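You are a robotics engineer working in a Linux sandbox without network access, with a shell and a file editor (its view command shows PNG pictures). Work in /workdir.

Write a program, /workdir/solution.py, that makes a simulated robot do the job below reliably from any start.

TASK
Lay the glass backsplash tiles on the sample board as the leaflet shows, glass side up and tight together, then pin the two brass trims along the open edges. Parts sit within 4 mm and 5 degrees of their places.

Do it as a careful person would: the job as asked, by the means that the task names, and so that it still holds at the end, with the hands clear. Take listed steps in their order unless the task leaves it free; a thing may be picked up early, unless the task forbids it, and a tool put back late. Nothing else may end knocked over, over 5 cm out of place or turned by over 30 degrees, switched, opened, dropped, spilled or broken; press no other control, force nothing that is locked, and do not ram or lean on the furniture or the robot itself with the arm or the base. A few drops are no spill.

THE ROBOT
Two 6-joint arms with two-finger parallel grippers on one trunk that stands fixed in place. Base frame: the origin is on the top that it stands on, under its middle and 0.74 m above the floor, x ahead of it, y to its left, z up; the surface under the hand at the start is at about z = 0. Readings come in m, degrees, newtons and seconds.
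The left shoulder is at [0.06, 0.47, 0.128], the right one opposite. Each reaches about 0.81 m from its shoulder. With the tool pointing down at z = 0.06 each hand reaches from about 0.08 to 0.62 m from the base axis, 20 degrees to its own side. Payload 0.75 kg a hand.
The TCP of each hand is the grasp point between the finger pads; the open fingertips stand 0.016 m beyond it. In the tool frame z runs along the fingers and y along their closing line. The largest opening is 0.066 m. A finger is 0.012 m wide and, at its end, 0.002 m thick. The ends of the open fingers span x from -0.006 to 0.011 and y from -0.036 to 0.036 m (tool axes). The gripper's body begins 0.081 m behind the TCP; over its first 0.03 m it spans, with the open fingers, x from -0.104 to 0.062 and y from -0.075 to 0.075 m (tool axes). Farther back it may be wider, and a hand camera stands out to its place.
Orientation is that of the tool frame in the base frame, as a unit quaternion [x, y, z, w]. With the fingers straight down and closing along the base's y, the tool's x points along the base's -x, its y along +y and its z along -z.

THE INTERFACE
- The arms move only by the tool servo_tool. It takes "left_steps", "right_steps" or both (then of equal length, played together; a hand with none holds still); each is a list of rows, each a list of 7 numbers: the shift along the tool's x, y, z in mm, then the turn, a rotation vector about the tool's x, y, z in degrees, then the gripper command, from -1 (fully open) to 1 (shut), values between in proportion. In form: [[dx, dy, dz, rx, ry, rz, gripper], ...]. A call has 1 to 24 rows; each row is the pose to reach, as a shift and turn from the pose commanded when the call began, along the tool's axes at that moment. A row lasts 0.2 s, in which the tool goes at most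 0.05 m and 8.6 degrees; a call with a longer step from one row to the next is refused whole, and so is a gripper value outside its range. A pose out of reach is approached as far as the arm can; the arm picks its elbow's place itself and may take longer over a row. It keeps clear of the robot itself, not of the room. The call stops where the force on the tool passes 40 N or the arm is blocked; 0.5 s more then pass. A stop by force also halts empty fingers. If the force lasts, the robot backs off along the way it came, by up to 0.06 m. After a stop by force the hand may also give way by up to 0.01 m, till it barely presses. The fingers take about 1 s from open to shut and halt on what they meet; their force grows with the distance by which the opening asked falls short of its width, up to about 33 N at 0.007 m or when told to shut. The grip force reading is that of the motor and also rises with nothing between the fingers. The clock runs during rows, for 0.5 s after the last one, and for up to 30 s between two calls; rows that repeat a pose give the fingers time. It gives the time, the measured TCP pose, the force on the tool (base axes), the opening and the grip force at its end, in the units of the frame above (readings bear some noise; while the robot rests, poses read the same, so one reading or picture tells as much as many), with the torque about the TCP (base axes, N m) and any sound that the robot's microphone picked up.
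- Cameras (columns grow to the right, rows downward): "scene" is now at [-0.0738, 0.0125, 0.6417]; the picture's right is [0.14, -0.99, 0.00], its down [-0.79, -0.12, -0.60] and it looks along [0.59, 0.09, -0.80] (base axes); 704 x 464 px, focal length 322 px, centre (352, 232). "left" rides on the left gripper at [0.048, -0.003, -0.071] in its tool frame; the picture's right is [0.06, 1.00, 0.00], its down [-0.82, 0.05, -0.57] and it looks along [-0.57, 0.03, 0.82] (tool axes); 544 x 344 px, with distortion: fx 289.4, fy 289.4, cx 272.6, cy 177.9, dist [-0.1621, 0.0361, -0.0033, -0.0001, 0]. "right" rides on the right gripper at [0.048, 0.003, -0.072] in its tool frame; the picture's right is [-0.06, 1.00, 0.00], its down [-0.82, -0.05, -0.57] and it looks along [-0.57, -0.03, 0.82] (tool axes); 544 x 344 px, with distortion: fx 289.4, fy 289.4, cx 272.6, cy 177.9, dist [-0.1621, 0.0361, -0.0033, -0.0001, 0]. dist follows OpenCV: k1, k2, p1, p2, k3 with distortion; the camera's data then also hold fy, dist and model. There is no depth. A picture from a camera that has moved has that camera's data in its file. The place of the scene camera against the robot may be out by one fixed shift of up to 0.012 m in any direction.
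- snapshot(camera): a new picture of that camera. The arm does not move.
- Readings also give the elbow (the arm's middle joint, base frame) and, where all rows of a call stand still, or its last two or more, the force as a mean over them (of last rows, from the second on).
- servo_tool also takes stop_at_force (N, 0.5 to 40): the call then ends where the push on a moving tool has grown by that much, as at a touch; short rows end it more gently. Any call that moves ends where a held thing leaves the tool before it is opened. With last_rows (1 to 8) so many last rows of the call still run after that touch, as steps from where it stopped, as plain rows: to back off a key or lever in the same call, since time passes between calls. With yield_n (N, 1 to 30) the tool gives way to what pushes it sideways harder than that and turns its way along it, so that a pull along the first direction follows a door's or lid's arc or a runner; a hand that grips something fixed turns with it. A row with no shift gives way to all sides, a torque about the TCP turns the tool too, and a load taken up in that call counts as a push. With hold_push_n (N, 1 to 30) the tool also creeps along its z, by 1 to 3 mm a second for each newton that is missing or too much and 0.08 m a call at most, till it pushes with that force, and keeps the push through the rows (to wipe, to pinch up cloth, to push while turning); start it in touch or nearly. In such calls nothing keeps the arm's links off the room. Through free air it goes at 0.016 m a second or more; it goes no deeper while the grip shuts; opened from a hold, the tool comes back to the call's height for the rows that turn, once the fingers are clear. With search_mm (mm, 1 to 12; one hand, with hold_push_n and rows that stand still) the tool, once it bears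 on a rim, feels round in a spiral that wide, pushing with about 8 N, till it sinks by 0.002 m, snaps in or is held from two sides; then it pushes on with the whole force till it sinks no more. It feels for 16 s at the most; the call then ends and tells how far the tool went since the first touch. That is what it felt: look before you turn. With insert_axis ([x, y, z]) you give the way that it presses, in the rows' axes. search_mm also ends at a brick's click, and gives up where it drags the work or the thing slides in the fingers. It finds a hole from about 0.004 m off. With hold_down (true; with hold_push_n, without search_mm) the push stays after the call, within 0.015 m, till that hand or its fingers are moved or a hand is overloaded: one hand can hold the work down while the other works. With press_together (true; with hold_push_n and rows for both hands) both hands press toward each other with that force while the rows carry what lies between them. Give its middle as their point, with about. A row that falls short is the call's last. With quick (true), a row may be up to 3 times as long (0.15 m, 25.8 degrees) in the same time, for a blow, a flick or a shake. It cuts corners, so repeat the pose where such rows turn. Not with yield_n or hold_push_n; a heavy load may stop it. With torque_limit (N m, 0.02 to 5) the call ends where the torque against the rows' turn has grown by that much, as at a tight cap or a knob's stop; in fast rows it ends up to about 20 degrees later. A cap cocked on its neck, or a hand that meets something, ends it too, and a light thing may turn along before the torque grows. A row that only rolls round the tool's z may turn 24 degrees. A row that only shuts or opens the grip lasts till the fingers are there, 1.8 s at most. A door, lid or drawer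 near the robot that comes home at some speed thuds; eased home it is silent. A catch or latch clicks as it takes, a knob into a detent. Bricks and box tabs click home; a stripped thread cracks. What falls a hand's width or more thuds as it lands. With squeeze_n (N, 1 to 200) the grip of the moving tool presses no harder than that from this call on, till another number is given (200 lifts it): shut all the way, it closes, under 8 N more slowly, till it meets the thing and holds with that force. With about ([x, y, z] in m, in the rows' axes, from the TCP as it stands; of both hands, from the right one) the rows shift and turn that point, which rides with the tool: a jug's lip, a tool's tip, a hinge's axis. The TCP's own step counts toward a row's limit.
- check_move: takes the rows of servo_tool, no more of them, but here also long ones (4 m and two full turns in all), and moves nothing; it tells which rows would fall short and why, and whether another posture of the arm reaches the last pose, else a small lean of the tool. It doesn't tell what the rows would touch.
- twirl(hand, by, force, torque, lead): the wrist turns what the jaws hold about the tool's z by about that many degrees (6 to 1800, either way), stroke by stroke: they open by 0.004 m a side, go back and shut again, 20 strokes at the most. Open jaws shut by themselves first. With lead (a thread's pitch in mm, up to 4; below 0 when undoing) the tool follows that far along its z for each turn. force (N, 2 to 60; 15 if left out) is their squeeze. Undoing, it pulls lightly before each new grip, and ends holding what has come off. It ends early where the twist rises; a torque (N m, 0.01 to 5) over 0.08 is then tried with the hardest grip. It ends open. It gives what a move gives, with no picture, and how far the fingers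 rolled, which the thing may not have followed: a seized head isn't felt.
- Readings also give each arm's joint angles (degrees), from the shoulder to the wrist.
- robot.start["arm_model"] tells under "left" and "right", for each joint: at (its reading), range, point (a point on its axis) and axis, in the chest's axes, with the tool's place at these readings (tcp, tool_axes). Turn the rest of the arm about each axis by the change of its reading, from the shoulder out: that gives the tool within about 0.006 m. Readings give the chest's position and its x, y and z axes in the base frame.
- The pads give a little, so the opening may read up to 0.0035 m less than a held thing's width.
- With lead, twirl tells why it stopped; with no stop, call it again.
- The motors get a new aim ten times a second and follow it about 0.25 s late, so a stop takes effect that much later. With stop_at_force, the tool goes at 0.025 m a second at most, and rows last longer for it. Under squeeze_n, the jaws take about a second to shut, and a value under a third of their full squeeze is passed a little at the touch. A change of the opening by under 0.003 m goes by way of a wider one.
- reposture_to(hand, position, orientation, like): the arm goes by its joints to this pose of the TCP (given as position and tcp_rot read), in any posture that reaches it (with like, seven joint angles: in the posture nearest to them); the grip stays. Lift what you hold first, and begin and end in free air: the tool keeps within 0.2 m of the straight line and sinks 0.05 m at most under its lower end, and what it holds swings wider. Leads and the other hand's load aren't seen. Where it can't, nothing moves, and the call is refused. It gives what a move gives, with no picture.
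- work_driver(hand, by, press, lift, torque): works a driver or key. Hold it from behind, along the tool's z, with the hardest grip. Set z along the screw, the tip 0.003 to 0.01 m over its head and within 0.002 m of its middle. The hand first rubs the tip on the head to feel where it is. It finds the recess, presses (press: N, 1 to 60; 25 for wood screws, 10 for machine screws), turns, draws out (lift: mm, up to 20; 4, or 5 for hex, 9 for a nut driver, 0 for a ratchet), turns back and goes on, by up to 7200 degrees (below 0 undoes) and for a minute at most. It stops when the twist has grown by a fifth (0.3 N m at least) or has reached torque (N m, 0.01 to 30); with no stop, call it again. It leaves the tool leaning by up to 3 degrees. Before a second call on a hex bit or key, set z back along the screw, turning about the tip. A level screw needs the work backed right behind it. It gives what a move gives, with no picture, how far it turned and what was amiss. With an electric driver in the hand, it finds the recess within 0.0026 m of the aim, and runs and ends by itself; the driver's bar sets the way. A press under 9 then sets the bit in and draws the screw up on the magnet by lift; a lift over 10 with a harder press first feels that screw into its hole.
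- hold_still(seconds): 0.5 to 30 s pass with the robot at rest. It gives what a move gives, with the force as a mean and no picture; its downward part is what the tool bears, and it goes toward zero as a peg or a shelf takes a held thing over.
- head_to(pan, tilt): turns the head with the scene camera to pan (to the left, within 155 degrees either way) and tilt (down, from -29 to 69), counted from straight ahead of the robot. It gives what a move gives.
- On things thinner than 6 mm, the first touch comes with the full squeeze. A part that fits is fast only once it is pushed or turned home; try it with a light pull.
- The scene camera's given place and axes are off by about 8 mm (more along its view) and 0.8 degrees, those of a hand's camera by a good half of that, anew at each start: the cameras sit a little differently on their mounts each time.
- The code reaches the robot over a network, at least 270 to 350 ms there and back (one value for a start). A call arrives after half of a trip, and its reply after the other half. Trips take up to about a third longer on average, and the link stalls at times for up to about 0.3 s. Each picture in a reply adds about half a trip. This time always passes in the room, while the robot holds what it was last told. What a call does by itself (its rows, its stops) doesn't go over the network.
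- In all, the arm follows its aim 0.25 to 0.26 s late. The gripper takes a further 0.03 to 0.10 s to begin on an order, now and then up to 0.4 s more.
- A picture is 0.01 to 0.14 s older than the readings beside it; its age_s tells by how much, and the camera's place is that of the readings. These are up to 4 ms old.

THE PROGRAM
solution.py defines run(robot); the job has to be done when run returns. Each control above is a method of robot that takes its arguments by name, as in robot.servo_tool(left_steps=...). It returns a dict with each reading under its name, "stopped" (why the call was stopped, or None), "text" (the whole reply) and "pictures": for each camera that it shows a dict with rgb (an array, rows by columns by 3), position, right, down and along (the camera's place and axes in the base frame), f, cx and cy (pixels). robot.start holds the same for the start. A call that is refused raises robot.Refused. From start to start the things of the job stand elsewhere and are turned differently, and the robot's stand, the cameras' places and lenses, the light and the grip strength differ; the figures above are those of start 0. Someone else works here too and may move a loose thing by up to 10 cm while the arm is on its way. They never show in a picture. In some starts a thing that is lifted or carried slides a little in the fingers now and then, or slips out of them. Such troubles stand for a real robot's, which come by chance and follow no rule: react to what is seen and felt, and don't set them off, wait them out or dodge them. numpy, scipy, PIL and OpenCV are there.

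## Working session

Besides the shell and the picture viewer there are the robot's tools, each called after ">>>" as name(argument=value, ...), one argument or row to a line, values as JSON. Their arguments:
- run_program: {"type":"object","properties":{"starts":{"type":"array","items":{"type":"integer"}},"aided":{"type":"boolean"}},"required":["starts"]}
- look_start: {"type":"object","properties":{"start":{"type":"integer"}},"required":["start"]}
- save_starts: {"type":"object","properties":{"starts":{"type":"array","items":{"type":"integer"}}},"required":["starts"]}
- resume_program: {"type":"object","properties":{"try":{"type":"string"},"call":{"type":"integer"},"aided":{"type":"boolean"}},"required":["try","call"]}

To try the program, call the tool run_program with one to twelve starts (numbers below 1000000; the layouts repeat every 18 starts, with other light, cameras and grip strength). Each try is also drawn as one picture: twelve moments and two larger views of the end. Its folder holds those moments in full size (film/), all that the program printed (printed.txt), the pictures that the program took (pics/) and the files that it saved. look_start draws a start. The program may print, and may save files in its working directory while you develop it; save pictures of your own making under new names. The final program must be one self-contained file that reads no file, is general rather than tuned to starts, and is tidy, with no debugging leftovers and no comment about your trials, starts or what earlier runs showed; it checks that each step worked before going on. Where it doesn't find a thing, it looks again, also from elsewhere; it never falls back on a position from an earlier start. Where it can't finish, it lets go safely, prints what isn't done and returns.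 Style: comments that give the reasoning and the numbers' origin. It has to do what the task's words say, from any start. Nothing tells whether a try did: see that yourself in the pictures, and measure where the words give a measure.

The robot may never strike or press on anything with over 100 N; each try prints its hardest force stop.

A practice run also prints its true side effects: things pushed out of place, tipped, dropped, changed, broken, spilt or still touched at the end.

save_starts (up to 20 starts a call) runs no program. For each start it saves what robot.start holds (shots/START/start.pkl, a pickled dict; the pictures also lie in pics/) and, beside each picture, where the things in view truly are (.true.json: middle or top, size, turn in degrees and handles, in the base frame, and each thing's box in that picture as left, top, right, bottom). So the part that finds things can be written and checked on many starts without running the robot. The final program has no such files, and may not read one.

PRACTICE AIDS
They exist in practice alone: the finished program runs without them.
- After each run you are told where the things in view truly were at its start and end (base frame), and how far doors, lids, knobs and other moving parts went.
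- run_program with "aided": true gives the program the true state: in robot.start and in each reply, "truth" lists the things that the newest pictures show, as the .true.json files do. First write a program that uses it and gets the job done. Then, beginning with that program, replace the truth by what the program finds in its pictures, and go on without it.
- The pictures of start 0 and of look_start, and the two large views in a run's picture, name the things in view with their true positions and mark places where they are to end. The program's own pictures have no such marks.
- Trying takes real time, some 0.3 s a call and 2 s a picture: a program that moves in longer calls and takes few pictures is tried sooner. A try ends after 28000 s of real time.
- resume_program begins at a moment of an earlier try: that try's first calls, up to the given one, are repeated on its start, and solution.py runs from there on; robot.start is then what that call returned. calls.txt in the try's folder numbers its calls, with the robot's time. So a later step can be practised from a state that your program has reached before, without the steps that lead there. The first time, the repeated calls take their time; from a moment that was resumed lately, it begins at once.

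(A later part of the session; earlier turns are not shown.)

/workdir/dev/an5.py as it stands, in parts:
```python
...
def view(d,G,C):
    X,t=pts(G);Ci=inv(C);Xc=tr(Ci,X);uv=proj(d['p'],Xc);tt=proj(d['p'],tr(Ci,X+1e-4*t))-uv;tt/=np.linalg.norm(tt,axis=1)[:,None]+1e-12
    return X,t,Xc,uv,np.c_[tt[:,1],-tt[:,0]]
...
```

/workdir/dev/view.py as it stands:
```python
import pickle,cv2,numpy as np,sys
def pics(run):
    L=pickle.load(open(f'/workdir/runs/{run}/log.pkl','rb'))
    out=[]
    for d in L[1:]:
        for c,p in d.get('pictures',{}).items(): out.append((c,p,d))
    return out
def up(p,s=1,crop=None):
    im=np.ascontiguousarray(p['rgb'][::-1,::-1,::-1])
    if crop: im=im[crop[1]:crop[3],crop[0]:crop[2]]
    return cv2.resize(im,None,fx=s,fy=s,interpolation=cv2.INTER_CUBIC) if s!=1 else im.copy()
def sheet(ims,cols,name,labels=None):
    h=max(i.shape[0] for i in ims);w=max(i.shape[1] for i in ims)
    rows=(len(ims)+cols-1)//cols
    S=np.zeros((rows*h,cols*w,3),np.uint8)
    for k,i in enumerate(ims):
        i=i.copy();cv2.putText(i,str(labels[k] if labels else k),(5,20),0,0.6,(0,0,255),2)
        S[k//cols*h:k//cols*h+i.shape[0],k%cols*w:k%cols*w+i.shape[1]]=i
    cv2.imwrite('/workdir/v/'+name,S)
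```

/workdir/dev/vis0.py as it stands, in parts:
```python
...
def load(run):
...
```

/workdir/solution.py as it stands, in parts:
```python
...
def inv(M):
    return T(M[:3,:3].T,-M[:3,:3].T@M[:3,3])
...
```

View /workdir/v/a.png

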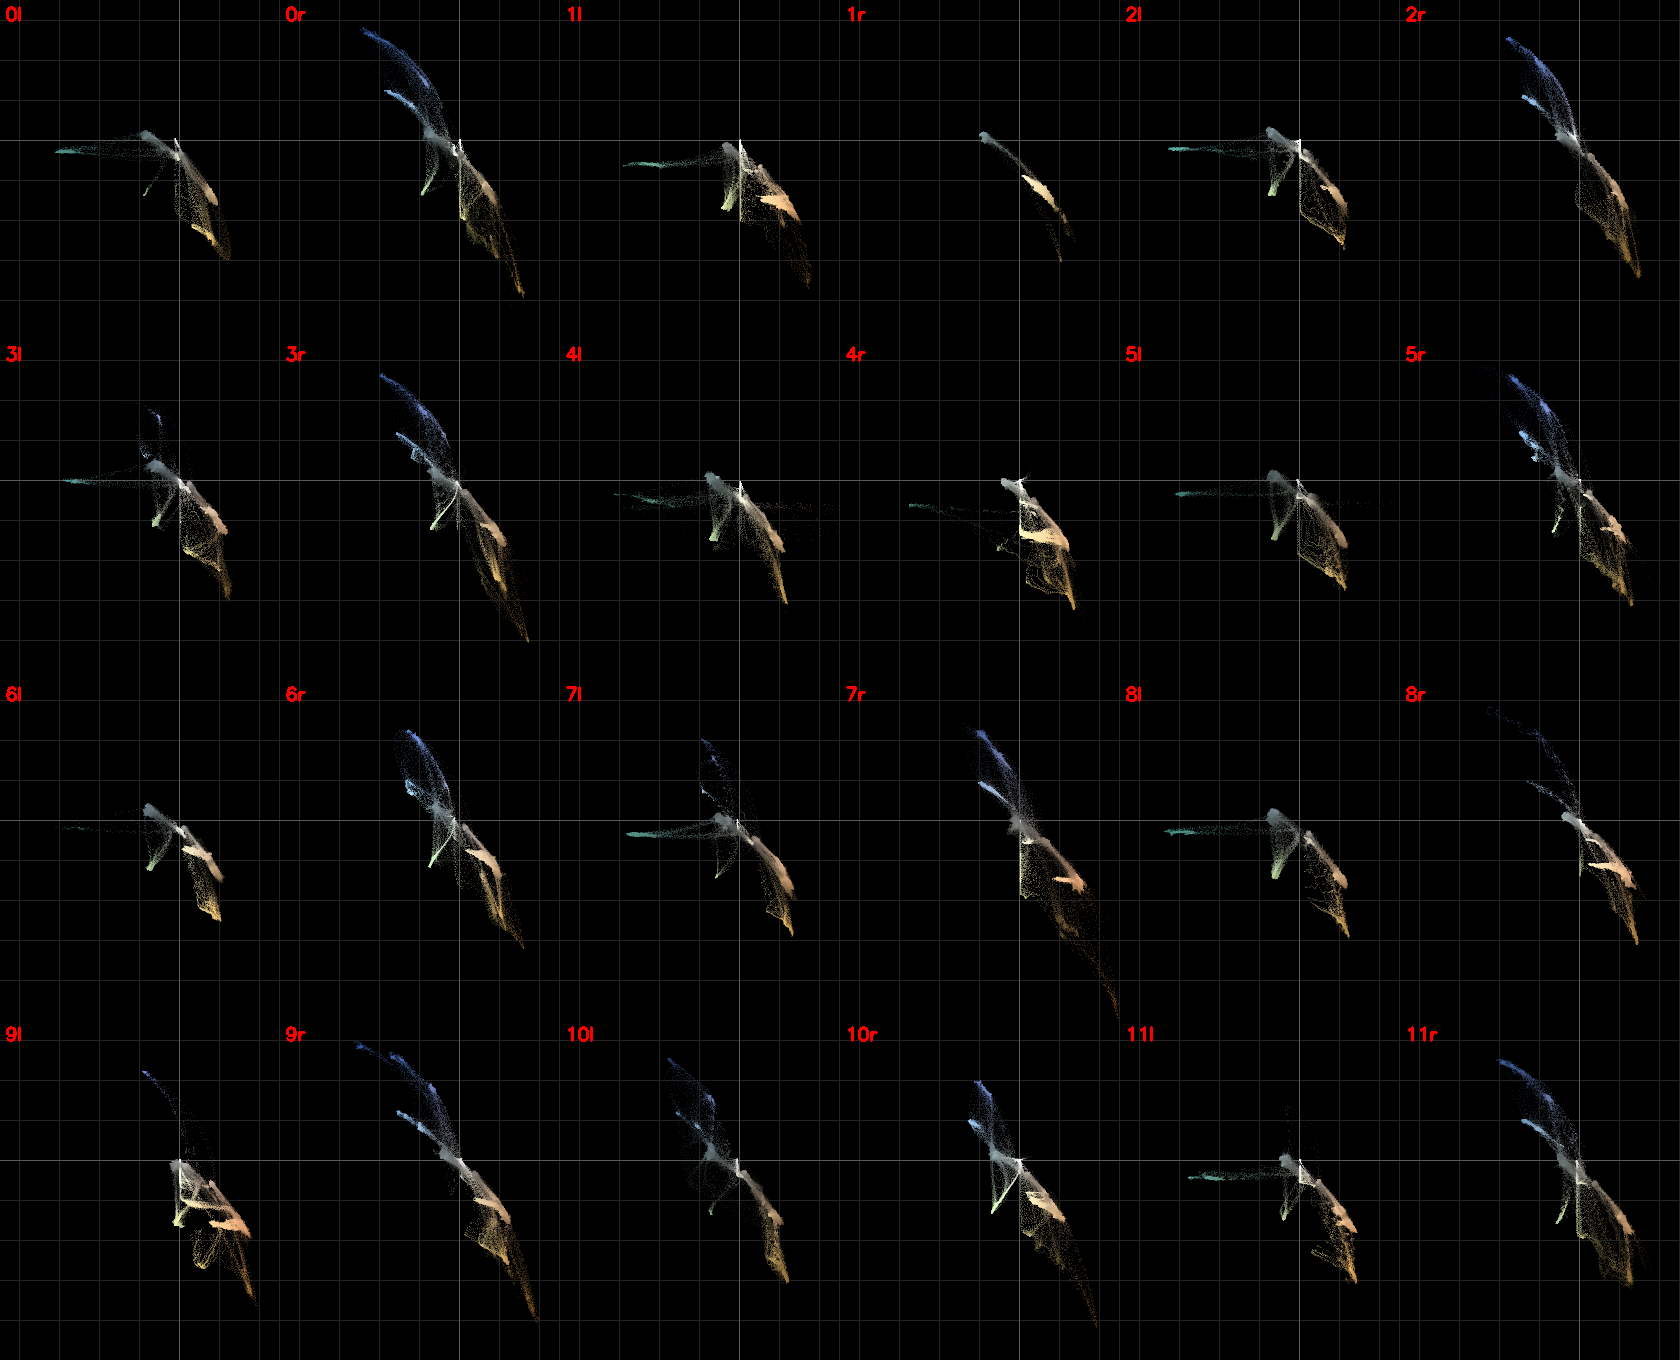

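```bash
cd /workdir
mkdir -p src; cat > src/p1_geometry.py <<'EOF'
import itertools
import math
from collections import namedtuple

import cv2
import numpy as np
from scipy.spatial.transform import Rotation

MM = 0.001
DEG = math.pi / 180


# ---------------------------------------------------------------------------
# Poses: 4 x 4 matrices in metres
# ---------------------------------------------------------------------------

def shift(x=0.0, y=0.0, z=0.0):
    pose = np.eye(4)
    pose[:3, 3] = x, y, z
    return pose


def turn(axis, angle):
    """A turn about x (0), y (1) or z (2)."""
    i, j = (axis + 1) % 3, (axis + 2) % 3
    pose = np.eye(4)
    pose[i, i] = pose[j, j] = math.cos(angle)
    pose[j, i] = math.sin(angle)
    pose[i, j] = -pose[j, i]
    return pose


def inverse(pose):
    back = np.eye(4)
    back[:3, :3] = pose[:3, :3].T
    back[:3, 3] = -pose[:3, :3].T @ pose[:3, 3]
    return back


def apply(pose, points):
    return np.asarray(points) @ pose[:3, :3].T + pose[:3, 3]


def to_pose(step):
    """The pose of a step, which is a shift followed by a rotation vector."""
    pose = shift(*step[:3])
    pose[:3, :3] = Rotation.from_rotvec(step[3:]).as_matrix()
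    return pose


def to_step(pose):
    return np.r_[pose[:3, 3], Rotation.from_matrix(pose[:3, :3]).as_rotvec()]


def frame(axes, origin):
    """A pose from rounded axes (as columns), made exactly square."""
    u, _, v = np.linalg.svd(axes)
    pose = shift(*origin)
    pose[:3, :3] = u @ v
    return pose


def adjoint(pose):
    """Carries a small step from the axes of a pose to those of its parent."""
    axes = pose[:3, :3]
    return np.block([[axes, np.cross(pose[:3, 3], axes.T).T], [np.zeros((3, 3)), axes]])


def spread(*sigmas):
    """The covariance of a step from (mm, degrees) or from six such figures."""
    sigmas = np.repeat(sigmas, 6 // len(sigmas))
    return np.diag((sigmas * np.repeat([MM, DEG], 3)) ** 2)


def heading(pose):
    return math.atan2(pose[1, 0], pose[0, 0])


def level(pose):
    """The same place and heading, without any tilt."""
    return shift(*pose[:3, 3]) @ turn(2, heading(pose))


def wrap(angle):
    return (angle + math.pi) % (2 * math.pi) - math.pi


def distance(a, b):
    return float(np.linalg.norm(a[:3, 3] - b[:3, 3]))


def ramp(value, zero, one):
    return np.clip((value - zero) / (one - zero), 0, 1)


# ---------------------------------------------------------------------------
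# The things of the job. Sizes were measured in hand-camera pictures.
# ---------------------------------------------------------------------------

Box = namedtuple("Box", "low high colour")
Kind = namedtuple("Kind", "name size colour")


def box_mm(low, high, colour):
    return Box(np.array(low) * MM, np.array(high) * MM, colour)


def kind_mm(name, size, colour):
    return Kind(name, tuple(length * MM for length in size), colour)


# The board's frame lies in the middle of its top face, x to the right and y
# upward as the leaflet draws it, with the fixed brass rails at left and top.
SLAB = box_mm((-155, -122.5, -20), (155, 122.5, 0), "grey")
RAILS = [box_mm((-147, -72.5, 0), (-135, 114.5, 14), "brass"),
         box_mm((-147, 102.5, 0), (127, 114.5, 14), "brass")]
CORNER = np.array([-135, 102.5]) * MM
BOARD_TOP = 20 * MM
HOLES = np.array([(-122.0, -79.0), (90.0, -79.0), (121.5, -59.5), (121.5, 77.5)]) * MM
HOLE_RADIUS = 3.35 * MM

# A part's frame lies in its middle, x along it and z toward its show side.
GREEN = kind_mm("green tile", (100, 50, 8), "green")
GREEN_HALF = kind_mm("green half tile", (50, 50, 8), "green")
WHITE = kind_mm("white tile", (100, 50, 8), "white")
WHITE_HALF = kind_mm("white half tile", (50, 50, 8), "white")
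TEAL = kind_mm("teal tile", (100, 50, 8), "teal")
TEAL_HALF = kind_mm("teal half tile", (50, 50, 8), "teal")
MOSAIC = kind_mm("blue mosaic strip", (125, 25, 8), "blue")
LONG_TRIM = kind_mm("long brass trim", (262, 12, 14), "brass")
SHORT_TRIM = kind_mm("short brass trim", (187, 12, 14), "brass")
PIN_LENGTH, PIN_RADIUS, PIN_FROM_END = 9 * MM, 2.5 * MM, 25 * MM

# Steps 2 to 5 of the leaflet: the rows from the top rail down, each from the
# left rail on. Step 6 pins the trims; each lies over its pair of holes.
ROWS = [(GREEN, GREEN, GREEN_HALF), (MOSAIC, MOSAIC),
        (WHITE_HALF, WHITE, WHITE), (GREEN, TEAL, TEAL_HALF)]
TRIMS = [(LONG_TRIM, HOLES[:2]), (SHORT_TRIM, HOLES[2:])]


def part_box(kind):
    half = np.array(kind.size) / 2
    return Box(-half, half, kind.colour)


def box_corners(box):
    return np.array(list(itertools.product(*zip(box.low, box.high))))


def box_distance(box, points):
    """How far points lie outside a box; zero within it."""
    return np.linalg.norm(np.maximum(np.maximum(box.low - points, points - box.high), 0), axis=-1)


def same_looks(kind):
    """The turns about a part's z that leave it looking the same."""
    count = 4 if kind.size[0] == kind.size[1] else 2
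    return [turn(2, 2 * math.pi * k / count) for k in range(count)]


# ---------------------------------------------------------------------------
# The arms. Link lengths are those of robot.start["arm_model"].
# ---------------------------------------------------------------------------

SIDES = {"left": -1, "right": 1}
UPPER_ARM, UPPER_ARM_BEND = math.hypot(0.06, 0.3), math.atan2(0.06, 0.3)
FOREARM, WRIST_TO_TCP = 0.3, 0.1997
# "The hand" here is the middle of the fingertips' edge, with the tool's axes.
TCP_TO_HAND = shift(4.3 * MM, 0, 16 * MM)
TIP_HALF_WIDTH = 4.9 * MM
FULL_GAP = 66 * MM
POINTING_DOWN = turn(1, math.pi)
# The joints' ranges less a margin. The elbow stays bent and the wrist folded,
# clear of the postures in which small moves of the hand swing the joints.
JOINT_LOW = np.array([-150, -90, 32, -150, 20, -168]) * DEG
JOINT_HIGH = np.array([150, 66, 165, 150, 120, 168]) * DEG


def shoulder(side):
    return np.array([0.06, -0.47 * SIDES[side], 0.1281])


def arm_frames(side, joints):
    """The poses of the elbow, the wrist and the hand."""
    elbow = (shift(*shoulder(side)) @ turn(2, joints[0]) @ turn(1, joints[1])
             @ shift(0.06, 0, 0.3) @ turn(1, joints[2]))
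    wrist = elbow @ shift(z=FOREARM) @ turn(2, joints[3]) @ turn(1, joints[4])
    return elbow, wrist, wrist @ turn(2, joints[5]) @ shift(z=WRIST_TO_TCP) @ TCP_TO_HAND


def forward(side, joints):
    return arm_frames(side, joints)[2]


def backward(side, hand):
    """The joints (elbow up) that put the hand at a pose; None out of reach."""
    x, y, z = apply(hand, -TCP_TO_HAND[:3, 3] - (0, 0, WRIST_TO_TCP)) - shoulder(side)
    out = math.hypot(x, y)
    cosine = (out * out + z * z - UPPER_ARM ** 2 - FOREARM ** 2) / (2 * UPPER_ARM * FOREARM)
    if abs(cosine) > 1:
        return None
    bend = math.acos(cosine)
    swing = math.atan2(y, x)
    lift = (math.atan2(out, z) - UPPER_ARM_BEND
            - math.atan2(FOREARM * math.sin(bend), UPPER_ARM + FOREARM * cosine))
    elbow = bend + UPPER_ARM_BEND
    rest = turn(1, -lift - elbow) @ turn(2, -swing) @ hand
    return np.array([swing, lift, elbow, math.atan2(rest[1, 2], rest[0, 2]),
                     math.acos(max(-1.0, min(1.0, rest[2, 2]))), math.atan2(rest[2, 1], -rest[2, 0])])


def given_mount(side):
    """The camera's pose on the hand as the robot reports it."""
    s = SIDES[side]
    axes = [[-0.0598 * s, -0.8157, -0.5755], [0.9982, -0.049 * s, -0.0342 * s], [0, -0.5765, 0.8171]]
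    return inverse(TCP_TO_HAND) @ frame(np.array(axes), (0.048, 0.003 * s, -0.0714))


# A finger in the hand's frame (mm), y counted outward from its inner tip.
# Three straight edges of its silhouette serve to find the camera's true mount.
FINGER_EDGES = np.array([[(4.9, -0.1, 0), (-4.9, -0.1, 0)],
                         [(-4.9, -0.1, 0), (-21.55, 4.56, -46)],
                         [(4.9, 1.82, 0), (14.1, 22.2, -46)]]) * MM
FINGER_OUTLINE = np.array([(-32, 7.5, -76), (-4.9, -0.1, 0), (4.9, -0.1, 0), (4.9, 1.8, 0),
                           (14.1, 22.2, -46), (17, 27, -58), (24, 29, -62), (26, 60, -62),
                           (-4, 80, -76)]) * MM


def on_finger(points, gap, sign):
    return (points + (0, gap / 2, 0)) * (1, sign, 1)


EOF
cat > src/p2_vision.py <<'EOF'
# ---------------------------------------------------------------------------
# Pictures
# ---------------------------------------------------------------------------

# Hues are log(R/G) and log(B/G), counted from the board's grey.
WOOD_HUE, TRAY_HUE, GREEN_HUE = (0.14, -0.22), (-0.19, 0.11), (-0.17, -0.19)
USUAL_CAST, CAST_SIGMA = np.array([0.06, -0.08]), 0.07
WOOD_OVER_GREY = 0.22  # the table is this much brighter than the board (log)
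EDGE_NOISE = 0.35  # px, what is left of blur and bloom along a whole edge


class Picture:
    """A hand camera's picture, with the camera's pose and what the fingers hide."""

    def __init__(self, data, mount, hand, gap):
        self.data, self.mount, self.gap = data, mount, gap
        self.camera = hand @ mount
        self.hand = hand
        self.rgb = cv2.GaussianBlur(data["rgb"].astype(np.float32), (0, 0), 0.6)
        self.size = np.array(self.rgb.shape[1::-1])
        self.free = self._free_of_fingers()
        self.colours = self._colours()

    def project(self, points):
        """Pixels of points in the camera's frame; far outside if out of view."""
        depth = np.maximum(points[..., 2], 1e-3)
        x, y = points[..., 0] / depth, points[..., 1] / depth
        # The lens model holds out to the picture's corners, a slope of about 1.4.
        squeeze = np.minimum(1, 1.9 / np.maximum(np.hypot(x, y), 1e-9))
        x, y = x * squeeze, y * squeeze
        k1, k2, p1, p2, k3 = self.data["dist"]
        r2 = x * x + y * y
        gain = 1 + r2 * (k1 + r2 * (k2 + r2 * k3))
        return np.stack([self.data["f"] * (x * gain + 2 * p1 * x * y + p2 * (r2 + 2 * x * x)) + self.data["cx"],
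                         self.data["fy"] * (y * gain + 2 * p2 * x * y + p1 * (r2 + 2 * y * y)) + self.data["cy"]], -1)

    def pixels(self, points):
        """Pixels of points in the base frame."""
        return self.project(apply(inverse(self.camera), points))

    def shows(self, pixels):
        return sample(self.free, pixels) > 0.99

    def _free_of_fingers(self):
        hidden = np.zeros(self.rgb.shape[:2], np.uint8)
        for sign in (1, -1):
            corners = on_finger(FINGER_OUTLINE, self.gap, sign)
            ring = np.linspace(corners, np.roll(corners, -1, 0), 12, axis=1).reshape(-1, 3)
            cv2.fillPoly(hidden, [np.round(self.project(apply(inverse(self.mount), ring))).astype(np.int32)], 1)
        hidden[[0, -1]] = hidden[:, [0, -1]] = 1
        return 1 - cv2.dilate(hidden, np.ones((7, 7), np.uint8)).astype(np.float32)

    def _colours(self):
        """For each material, a map from 0 to 1 of how much a pixel looks like it."""
        logs = np.log(self.rgb + 5)
        a, b, light = logs[..., 0] - logs[..., 1], logs[..., 2] - logs[..., 1], logs[..., 1]
        usable = (self.free > 0) & (self.rgb.max(2) < 250) & (self.rgb.max(2) > 50)
        cast = colour_cast(a[usable], b[usable])
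        a, b = a - cast[0], b - cast[1]

        def near(hue, within):
            return ramp(np.hypot(a - hue[0], b - hue[1]), 2 * within, within)

        grey, wood = near((0, 0), 0.06), near(WOOD_HUE, 0.07)
        plain = np.r_[light[(grey > 0.9) & usable], light[(wood > 0.9) & (self.free > 0)] - WOOD_OVER_GREY]
        light = light - (np.median(plain) if len(plain) > 500 else math.log(150))
        glare = ramp(self.rgb.min(2), 215, 245)
        white = np.maximum(near((-0.02, 0.01), 0.08) * ramp(light, 0.05, 0.35), glare)
        yellow = ramp(-b - 0.9 * a, 0.14, 0.26) * ramp(a, -0.14, -0.08)
        return {"grey": grey * ramp(light, -0.9, -0.6) * ramp(light, 0.5, 0.3),
                "wood": wood,
                "tray": near(TRAY_HUE, 0.07),
                "green": ramp(-a - b, 0.1, 0.22) * ramp(a, -0.02, -0.07) * ramp(b, -0.02, -0.08) * ramp(a, -0.4, -0.3),
                "teal": ramp(-a - 1.5 * np.abs(b - 0.02), 0.18, 0.32),
                "blue": ramp(b, 0.17, 0.25) * ramp(a, -0.03, -0.1),
                "white": white,
                "glare": glare,
                "yellow": yellow,
                "brass": np.maximum(yellow, glare),
                "dark": ramp(light, -0.25, -0.6)}


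def sample(image, pixels):
    """Values of an image between its pixels; zero outside it."""
    pixels = np.asarray(pixels, np.float32)
    rows = pixels.reshape(-1, pixels.shape[-2] if pixels.ndim > 1 else 1, 2)
    values = cv2.remap(image, rows, None, cv2.INTER_LINEAR, borderMode=cv2.BORDER_CONSTANT)
    return values.reshape(pixels.shape[:-1] + image.shape[2:])


def colour_cast(a, b):
    """The tint of light and camera: the offset that best explains the three large surfaces."""
    counts = np.histogram2d(a, b, bins=121, range=[(-0.605, 0.605)] * 2)[0]
    density = cv2.GaussianBlur(counts.astype(np.float32), (0, 0), 2.0)
    score = sum(np.roll(density, (-round(100 * da), -round(100 * db)), (0, 1)) * weight
                for (da, db), weight in (((0, 0), 1.0), (WOOD_HUE, 0.7), (TRAY_HUE, 1.0)))
    offsets = np.stack(np.mgrid[-60:61, -60:61], -1) / 100
    score = (score + 1e-6) * np.exp(-0.5 * np.sum(((offsets - USUAL_CAST) / CAST_SIGMA) ** 2, -1))
    return offsets[np.unravel_index(score.argmax(), score.shape)].astype(np.float32)


# ---------------------------------------------------------------------------
# Fitting known shapes to the edges in a picture
# ---------------------------------------------------------------------------

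# Points along one edge, its direction, a point on its inner side, the material
# on that side, and whether that side is brighter (1), darker (-1) or either (0).
Edge = namedtuple("Edge", "points direction inner colour brighter")
Fit = namedtuple("Fit", "pose covariance support seen")


def straight_edge(start, end, inner, colour, brighter=0):
    length = np.linalg.norm(end - start)
    count = max(3, round(length / (4 * MM)))
    places = (np.arange(count)[:, None] + 1) / (count + 1)
    return Edge(start + places * (end - start), (end - start) / length, inner, colour, brighter)


def box_edges(box, eye, top_only=False):
    """The edges of a box's silhouette as seen from eye, or those of its top face."""
    bounds, edges = np.array([box.low, box.high]), []
    faces = np.array([eye < box.low, eye > box.high])
    for along, i, j in itertools.product(range(3), (0, 1), (0, 1)):
        first, second = [axis for axis in range(3) if axis != along]
        upper, lower = along < 2 and j == 1, along < 2 and j == 0
        if not (upper if top_only else faces[i, first] != faces[j, second]):
            continue
        start, end = bounds.copy()
        start[first] = end[first] = bounds[i, first]
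        start[second] = end[second] = bounds[j, second]
        inner = bounds.mean(0)
        if top_only:
            inner[2] = box.high[2]
        # A tile's glass lies on a white backing, which shows along its lower edges.
        backing = lower and box.colour not in ("grey", "brass")
        edges.append(straight_edge(start, end, inner, None if backing else box.colour, int(backing)))
    return edges


def hole_edges():
    angles = np.arange(8) * math.pi / 4
    ring = np.c_[np.cos(angles), np.sin(angles), 0 * angles]
    return [Edge(np.r_[hole, 0] + HOLE_RADIUS * ring, np.cross((0, 0, 1), ring), np.r_[hole, 0], "dark", -1)
            for hole in HOLES]


def behind(box, points, eye, margin):
    """Which points a box, grown by margin, hides from eye."""
    rays = eye - points
    rays[np.abs(rays) < 1e-9] = 1e-9
    near, far = (box.low - margin - points) / rays, (box.high + margin - points) / rays
    return np.maximum(near, far).min(1) > np.maximum(np.minimum(near, far).max(1), 0)


class Shape:
    """Boxes, and maybe further edges, that move together."""

    def __init__(self, boxes, fixed_edges=(), plain=()):
        self.boxes, self.fixed_edges, self.plain = list(boxes), list(fixed_edges), list(plain)

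    def edges(self, eye):
        """The edges that show from eye, which is given in the shape's own frame."""
        edges = [(edge, None) for edge in self.fixed_edges]
        edges += [(edge, box) for box in self.boxes for edge in box_edges(box, eye)]
        shown = []
        for edge, owner in edges:
            keep = np.ones(len(edge.points), bool)
            for box in self.boxes + self.plain:
                if box is not owner:
                    keep &= ~behind(box, edge.points, eye, 0.7 * MM)
            shown.append((edge, keep))
        return shown


class Outline:
    """A shape's edge points as they fall in a picture at one pose."""

    def __init__(self, picture, shape, pose, covers=()):
        local = inverse(picture.camera) @ pose
        shown = shape.edges(inverse(local)[:3, 3])

        def gather(field):
            return np.concatenate([np.broadcast_to(getattr(edge, field), edge.points.shape) for edge, _ in shown])

        points, keep = gather("points"), np.concatenate([keep for _, keep in shown])
        which = np.repeat(np.arange(len(shown)), [len(keep) for _, keep in shown])
        for box, place in covers:
            keep &= ~behind(box, apply(inverse(place) @ pose, points), apply(inverse(place), picture.camera[:3, 3]), 2 * MM)
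        pixels = picture.project(apply(local, points))
        keep &= picture.shows(pixels)
        self.points, self.pixels, self.which = points[keep], pixels[keep], which[keep]
        self.edges, self.picture = [edge for edge, _ in shown], picture
        along = picture.project(apply(local, self.points + 1e-4 * gather("direction")[keep])) - self.pixels
        inward = picture.project(apply(local, self.points + 1e-3 * (gather("inner")[keep] - self.points))) - self.pixels
        self.spacing = np.linalg.norm(along, axis=1) * 40  # px between neighbouring points
        self.along = along / np.maximum(np.linalg.norm(along, axis=1, keepdims=True), 1e-12)
        across = self.along[:, ::-1] * (1, -1)
        self.outward = across * np.where(np.sum(across * inward, 1) > 0, -1, 1)[:, None]
        # How far each point moves outward in the picture for a step of the shape.
        moved = [picture.project(apply(local @ to_pose(1e-5 * step), self.points)) for step in np.eye(6)]
        self.slopes = np.sum((np.array(moved) - self.pixels) * self.outward, -1).T / 1e-5

    def strengths(self, reach):
        """How much it looks like this edge, from reach px inside to reach px outside."""
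        offsets = np.arange(-reach - 2, reach + 3)
        pixels = self.pixels[:, None] + offsets[:, None] * self.outward[:, None]
        profile = sum(sample(self.picture.rgb, pixels + k * self.along[:, None]) for k in (-1.5, 0, 1.5)) / 3
        change = profile[:, 1:-3] - profile[:, 3:-1]
        contrast = np.linalg.norm(change, axis=2)
        likeness = np.ones_like(contrast)
        for index in np.unique(self.which):
            edge, rows = self.edges[index], self.which == index
            if edge.colour:
                inside = sample(self.picture.colours[edge.colour], pixels[rows])
                likeness[rows] = 0.25 + 0.55 * inside[:, :-4] + 0.2 * np.maximum(inside[:, :-4] - inside[:, 4:], 0)
            contrast[rows] *= edge.brighter * change[rows].sum(2) >= 0
        peak = np.ones_like(contrast, bool)
        peak[:, [0, -1]] = False
        peak[:, 1:-1] = (contrast[:, 1:-1] >= contrast[:, 2:]) & (contrast[:, 1:-1] > contrast[:, :-2])
        # Grain gives contrasts up to about 10 grey levels, a real edge 30 or more.
        strength = peak * likeness * (contrast ** 2 / (contrast ** 2 + 20 ** 2)) * self.picture.shows(pixels[:, 2:-2])
        left, right = np.roll(contrast, 1, 1), np.roll(contrast, -1, 1)
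        fraction = np.clip(0.5 * (left - right) / np.minimum(left - 2 * contrast + right, -1e-6), -0.5, 0.5)
        return strength, offsets[2:-2] + fraction


def likeliest_step(outline, covariance, tries=300):
    """The step that brings most of an outline onto edges.

    Each try ties a few random points to edges that are still plausible for
    them, narrowing its pose as it goes. So stray edges can't trap the fit.
    """
    slopes, rng = outline.slopes, np.random.default_rng(0)
    sigmas = np.sqrt(np.einsum("ni,ij,nj->n", slopes, covariance, slopes))
    reach = int(np.clip(3 * np.percentile(sigmas, 80), 4, 50))
    strength, offsets = outline.strengths(reach)
    steps, spreads = np.zeros((tries, 6)), np.tile(covariance, (tries, 1, 1))
    # Short edges fix directions that long ones leave open, so they are drawn more often.
    chances = 1 / np.sqrt(np.bincount(outline.which)[outline.which])
    for _ in range(14):
        point = rng.choice(len(slopes), tries, p=chances / chances.sum())
        gain = np.einsum("tij,tj->ti", spreads, slopes[point])
        variance = np.sum(gain * slopes[point], 1) + 0.7 ** 2
        miss = offsets[point] - np.sum(steps * slopes[point], 1)[:, None]
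        odds = np.cumsum(strength[point] ** 2 * np.exp(-0.25 * miss ** 2 / variance[:, None]), 1)
        drawn = rng.random(tries) * (odds[:, -1] + 0.03)
        tied = drawn < odds[:, -1]
        miss = miss[np.arange(tries), (odds > drawn[:, None]).argmax(1)]
        steps += gain * (tied * miss / variance)[:, None]
        spreads -= gain[:, :, None] * gain[:, None] * (tied / variance)[:, None, None]
    soft = cv2.GaussianBlur(strength.astype(np.float32), (7, 1), 1.2) * 3
    columns = np.clip(np.round(steps @ slopes.T).astype(int) + reach, 0, 2 * reach)
    weights = np.minimum(1, 12 / np.bincount(outline.which)[outline.which]) ** 0.5
    scores = soft[np.arange(len(slopes)), columns] @ weights
    scores -= 0.25 * np.einsum("ti,ij,tj->t", steps, np.linalg.inv(covariance), steps)
    return steps[scores.argmax()]


def fit_shape(picture, shape, guess, covariance, covers=()):
    """Fits a shape near a guess, whose covariance is given in the shape's own axes.

    covers are (box, pose) pairs that may stand in front of it. The fit's support
    is the share of the outline that lies on fitting edges, seen its length in px.
    """
    pose, prior = guess, np.linalg.inv(covariance)
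    outline = Outline(picture, shape, pose, covers)
    for stage in range(6):
        if len(outline.points) < 8:
            return Fit(guess, covariance, 0.0, 0.0)
        if stage < 2:
            step = likeliest_step(outline, covariance if stage == 0 else covariance / 6)
        else:
            strength, offsets = outline.strengths(4)
            best = (strength * np.exp(-0.5 * (offsets / 1.5) ** 2)).argmax(1)
            strength, miss = (values[np.arange(len(best)), best] for values in (strength, offsets))
            # The errors along one edge go together: it counts as four points at most.
            weights = strength / (1 + (miss / 0.7) ** 2) ** 2 / EDGE_NOISE ** 2
            weights *= np.minimum(1, 4 / np.bincount(outline.which)[outline.which])
            information = prior + outline.slopes.T @ (outline.slopes * weights[:, None])
            step = np.linalg.solve(information, outline.slopes.T @ (weights * miss) - prior @ to_step(inverse(guess) @ pose))
        pose = pose @ to_pose(step)
        if stage < 5:
            outline = Outline(picture, shape, pose, covers)
    lengths = np.minimum(outline.spacing, 8)
    support = np.sum(lengths * ramp(strength, 0.1, 0.45) * ramp(np.abs(miss), 1.8, 1.0)) / lengths.sum()
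    return Fit(pose, np.linalg.inv(information), float(support), float(lengths.sum()))


def finger_shape(gap):
    edges = []
    for sign in (1, -1):
        inner = on_finger(np.array([0, 6, -18]) * MM, gap, sign)
        edges += [straight_edge(*on_finger(ends, gap, sign), inner, None, -1) for ends in FINGER_EDGES]
    return Shape([], edges)


def board_shape(laid=(), loose=()):
    """The board with the boxes of parts that lie in place, and of parts that only hide it."""
    return Shape(RAILS + list(laid), box_edges(SLAB, np.zeros(3), top_only=True) + hole_edges(), loose)


# ---------------------------------------------------------------------------
# Searching a picture for things whose place isn't known
# ---------------------------------------------------------------------------

WORK_AREA = np.array([(0.02, -0.75), (0.72, 0.75)])  # what the hands can reach on the table
SIGHT = 0.42  # farther from the camera, a pixel covers more than 1.5 mm


class PlanView:
    """A picture as seen from straight above, true to scale at one height."""

    def __init__(self, picture, height, cell):
        self.picture, self.height, self.cell = picture, height, cell
        eye, ahead = picture.camera[:3, 3], picture.camera[:3, 2]
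        self.middle = eye[:2] + ahead[:2] * min((eye[2] - height) / max(-ahead[2], 0.1), 0.25)
        self.half = round(0.36 / cell)
        cells = np.stack(np.mgrid[-self.half:self.half + 1, -self.half:self.half + 1][::-1], -1)
        self.points = np.dstack([self.middle + cells * cell, np.full(cells.shape[:2], height)])
        self.pixels = picture.pixels(self.points).astype(np.float32)
        near = np.linalg.norm(self.points[..., :2] - eye[:2], axis=2) < SIGHT
        inside = np.all((self.points[..., :2] > WORK_AREA[0]) & (self.points[..., :2] < WORK_AREA[1]), 2)
        self.shown = (picture.shows(self.pixels) & near & inside).astype(np.float32)

    def colour(self, name):
        return sample(self.picture.colours[name], self.pixels)

    def search(self, maps, angles, score, count):
        """The best few level poses for a pattern, as (score, pose).

        score gets a function mean(map, x, y, length, width), which gives at every
        cell the mean of a map over that rectangle in the pattern's axes, and the
        share of the rectangle that is shown.
        """
        size, found = 2 * self.half + 1, []
        layers = np.dstack([layer * self.shown for layer in maps] + [self.shown]).astype(np.float32)
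        for angle in angles:
            warp = cv2.getRotationMatrix2D((self.half, self.half), angle / DEG, 1)
            turned = cv2.split(cv2.warpAffine(layers, warp, (size, size)))

            def mean(index, x, y, length, width):
                cells = tuple(2 * int(side / self.cell / 2) + 1 for side in (length, width))
                offset = (-round(y / self.cell), -round(x / self.cell))
                total, shown = (np.roll(cv2.blur(turned[k], cells, borderType=cv2.BORDER_CONSTANT), offset, (0, 1))
                                for k in (index, -1))
                return total / (shown + 0.05), shown

            scores = score(mean).astype(np.float32)
            for _ in range(count):
                _, value, _, (column, row) = cv2.minMaxLoc(scores)
                place = (np.array([column, row]) - self.half) * self.cell
                found.append((value, shift(*self.middle, self.height) @ turn(2, angle) @ shift(*place)))
                cv2.circle(scores, (column, row), round(0.02 / self.cell), -9.0, -1)
        best = []
        for value, pose in sorted(found, key=lambda item: -item[0]):
            if len(best) < count and all(distance(pose, other) > 0.02 or abs(wrap(heading(pose) - heading(other))) > 25 * DEG
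                                         for _, other in best):
                best.append((value, pose))
        return best


def sides_mean(mean, index, length, width, gap, band):
    """A map's means in bands along the four sides of a rectangle, gap outside it."""
    x, y = length / 2 + gap + band / 2, width / 2 + gap + band / 2
    return ([mean(index, sign * x, 0, band, width) for sign in (1, -1)]
            + [mean(index, 0, sign * y, length, band) for sign in (1, -1)])


def board_guesses(picture):
    """Poses at which a grey slab shows, with brass where its rails belong."""
    plan = PlanView(picture, BOARD_TOP, 4 * MM)
    tiles = sum(plan.colour(name) for name in ("green", "teal", "blue", "white"))
    slab = np.minimum(plan.colour("grey") + 0.5 * tiles, 1)
    length, width = (SLAB.high - SLAB.low)[:2]

    def score(mean):
        inside, shown = mean(0, 0, 0, length, width)
        total = inside * ramp(shown, 0.1, 0.5)
        for outside, seen in sides_mean(mean, 0, length, width, 4 * MM, 20 * MM):
            total += 0.25 * (0.5 - outside) * ramp(seen, 0, 0.4) * inside
        for rail in RAILS:
            brass, seen = mean(1, *(rail.low + rail.high)[:2] / 2, *((rail.high - rail.low)[:2] + 16 * MM))
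            total += 0.6 * (brass - 0.1) * ramp(seen, 0, 0.4) * inside
        return total

    return [pose for _, pose in plan.search([slab, plan.colour("brass")], np.arange(0, 360, 5) * DEG, score, 4)]


EOF
cat > build.sh <<'EOF'
#!/bin/bash
# build.sh [extra files...]: concatenates the parts into solution.py
cd /workdir; cat src/p?_*.py "$@" > solution.py; python3 -m py_compile solution.py && wc -l solution.py
EOF
chmod +x build.sh
cat > dev/t.py <<'EOF'
# common test imports: the real sources + loaders
import glob,pickle,json,time,sys,os
for f in sorted(glob.glob('/workdir/src/p?_*.py')): exec(compile(open(f).read(),f,'exec'))
sys.path.insert(0,'/workdir/dev')
from view import sheet
np.set_printoptions(precision=2,suppress=True,linewidth=200)
U=np.array([1e3]*3+[1/DEG]*3)
def old(run):
    L=pickle.load(open(f'/workdir/runs/{run}/log.pkl','rb'));out=[];last=L[0];th={};hist=[]
    for d in L:
        if 'left_position' in d: last=d;hist.append(d)
        for t in d.get('truth',[]) or []:
            key=t['name']
            if key.endswith('tile') or 'strip' in key: key=key+str(t['centre'])
            th[key]=t
        for c,p in d.get('pictures',{}).items():
            if c!='scene': out.append(dict(h=c,p=p,r=last,th=dict(th),tag=d['tag'],hist=list(hist[-6:])))
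    return out
def readhand(h,p): return frame(np.array([p['right'],p['down'],p['along']]).T,p['position'])@inverse(given_mount(h))
def upim(pic,s=1):
    im=np.ascontiguousarray(pic.data['rgb'][::-1,::-1,::-1]);return cv2.resize(im,None,fx=s,fy=s,interpolation=cv2.INTER_CUBIC) if s!=1 else im
def dots(im,pic,shape,pose,col=(0,0,255),s=1,covers=()):
    o=Outline(pic,shape,pose,covers)
    for u in o.pixels: cv2.circle(im,tuple(np.round(((pic.size-1-u+.5)*s-.5)*16).astype(int)),12 if s==1 else 20,col,-1,cv2.LINE_AA,4)
    return im
def classim(pic):
    cols=dict(grey=(128,128,128),wood=(40,80,130),tray=(110,70,30),green=(0,255,0),teal=(200,200,0),blue=(255,0,0),white=(255,255,255),yellow=(0,230,255))
    im=sum(pic.colours[k][...,None]*np.array(c) for k,c in cols.items())*pic.free[...,None]
    return np.ascontiguousarray(np.clip(im,0,255).astype(np.uint8)[::-1,::-1])
def truepose(t,z=None): return shift(*t['centre'][:2],t['centre'][2] if z is None else z)@turn(2,t['yaw']*DEG)
def findmount(h,p,gap):
    mount=given_mount(h);pic=Picture(p,mount,np.eye(4),gap);pic.free[4:-4,4:-4]=1
    cov=adjoint(mount)@spread(4,4,5.5,.3,.3,.3)@adjoint(mount).T
    f=fit_shape(pic,finger_shape(gap),np.eye(4),cov);return inverse(f.pose)@mount,f
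EOF
cd dev; cat > an8.py <<'EOF'
exec(open('/workdir/dev/t.py').read())
_g,FM=pickle.load(open('/workdir/dev/fingerfit.pkl','rb'))
ims=[];lab=[];E=[]
for s in range(18):
    d=pickle.load(open(f'/workdir/shots/{s}/start.pkl','rb'))
    for h in SIDES:
        p=d['pictures'][h];t0=time.time();m,f=findmount(h,p,d[h+'_finger_gap'])
        e=(m-given_mount(h))[:3,3]-FM[(s,h)][:3];E.append(np.r_[e*1e3,f.support,time.time()-t0])
        if s in(1,4,7,9,14,8) :
            pic=Picture(p,m,readhand(h,p),.066);ims+=[upim(pic),classim(pic)];lab+=[f'{s}{h[0]}','']
E=np.array(E);print(E.mean(0),E.std(0),E.min(0),E.max(0))
ims=[cv2.resize(i,None,fx=.75,fy=.75,interpolation=cv2.INTER_AREA) for i in ims]
sheet(ims,4,'a.png',lab)
EOF
python3 an8.py
```

```text
[0.   0.03 0.01 0.99 0.74] [0.06 0.12 0.06 0.01 0.35] [-0.07 -0.25 -0.12  0.96  0.14] [0.19 0.34 0.2  1.   1.24]
```

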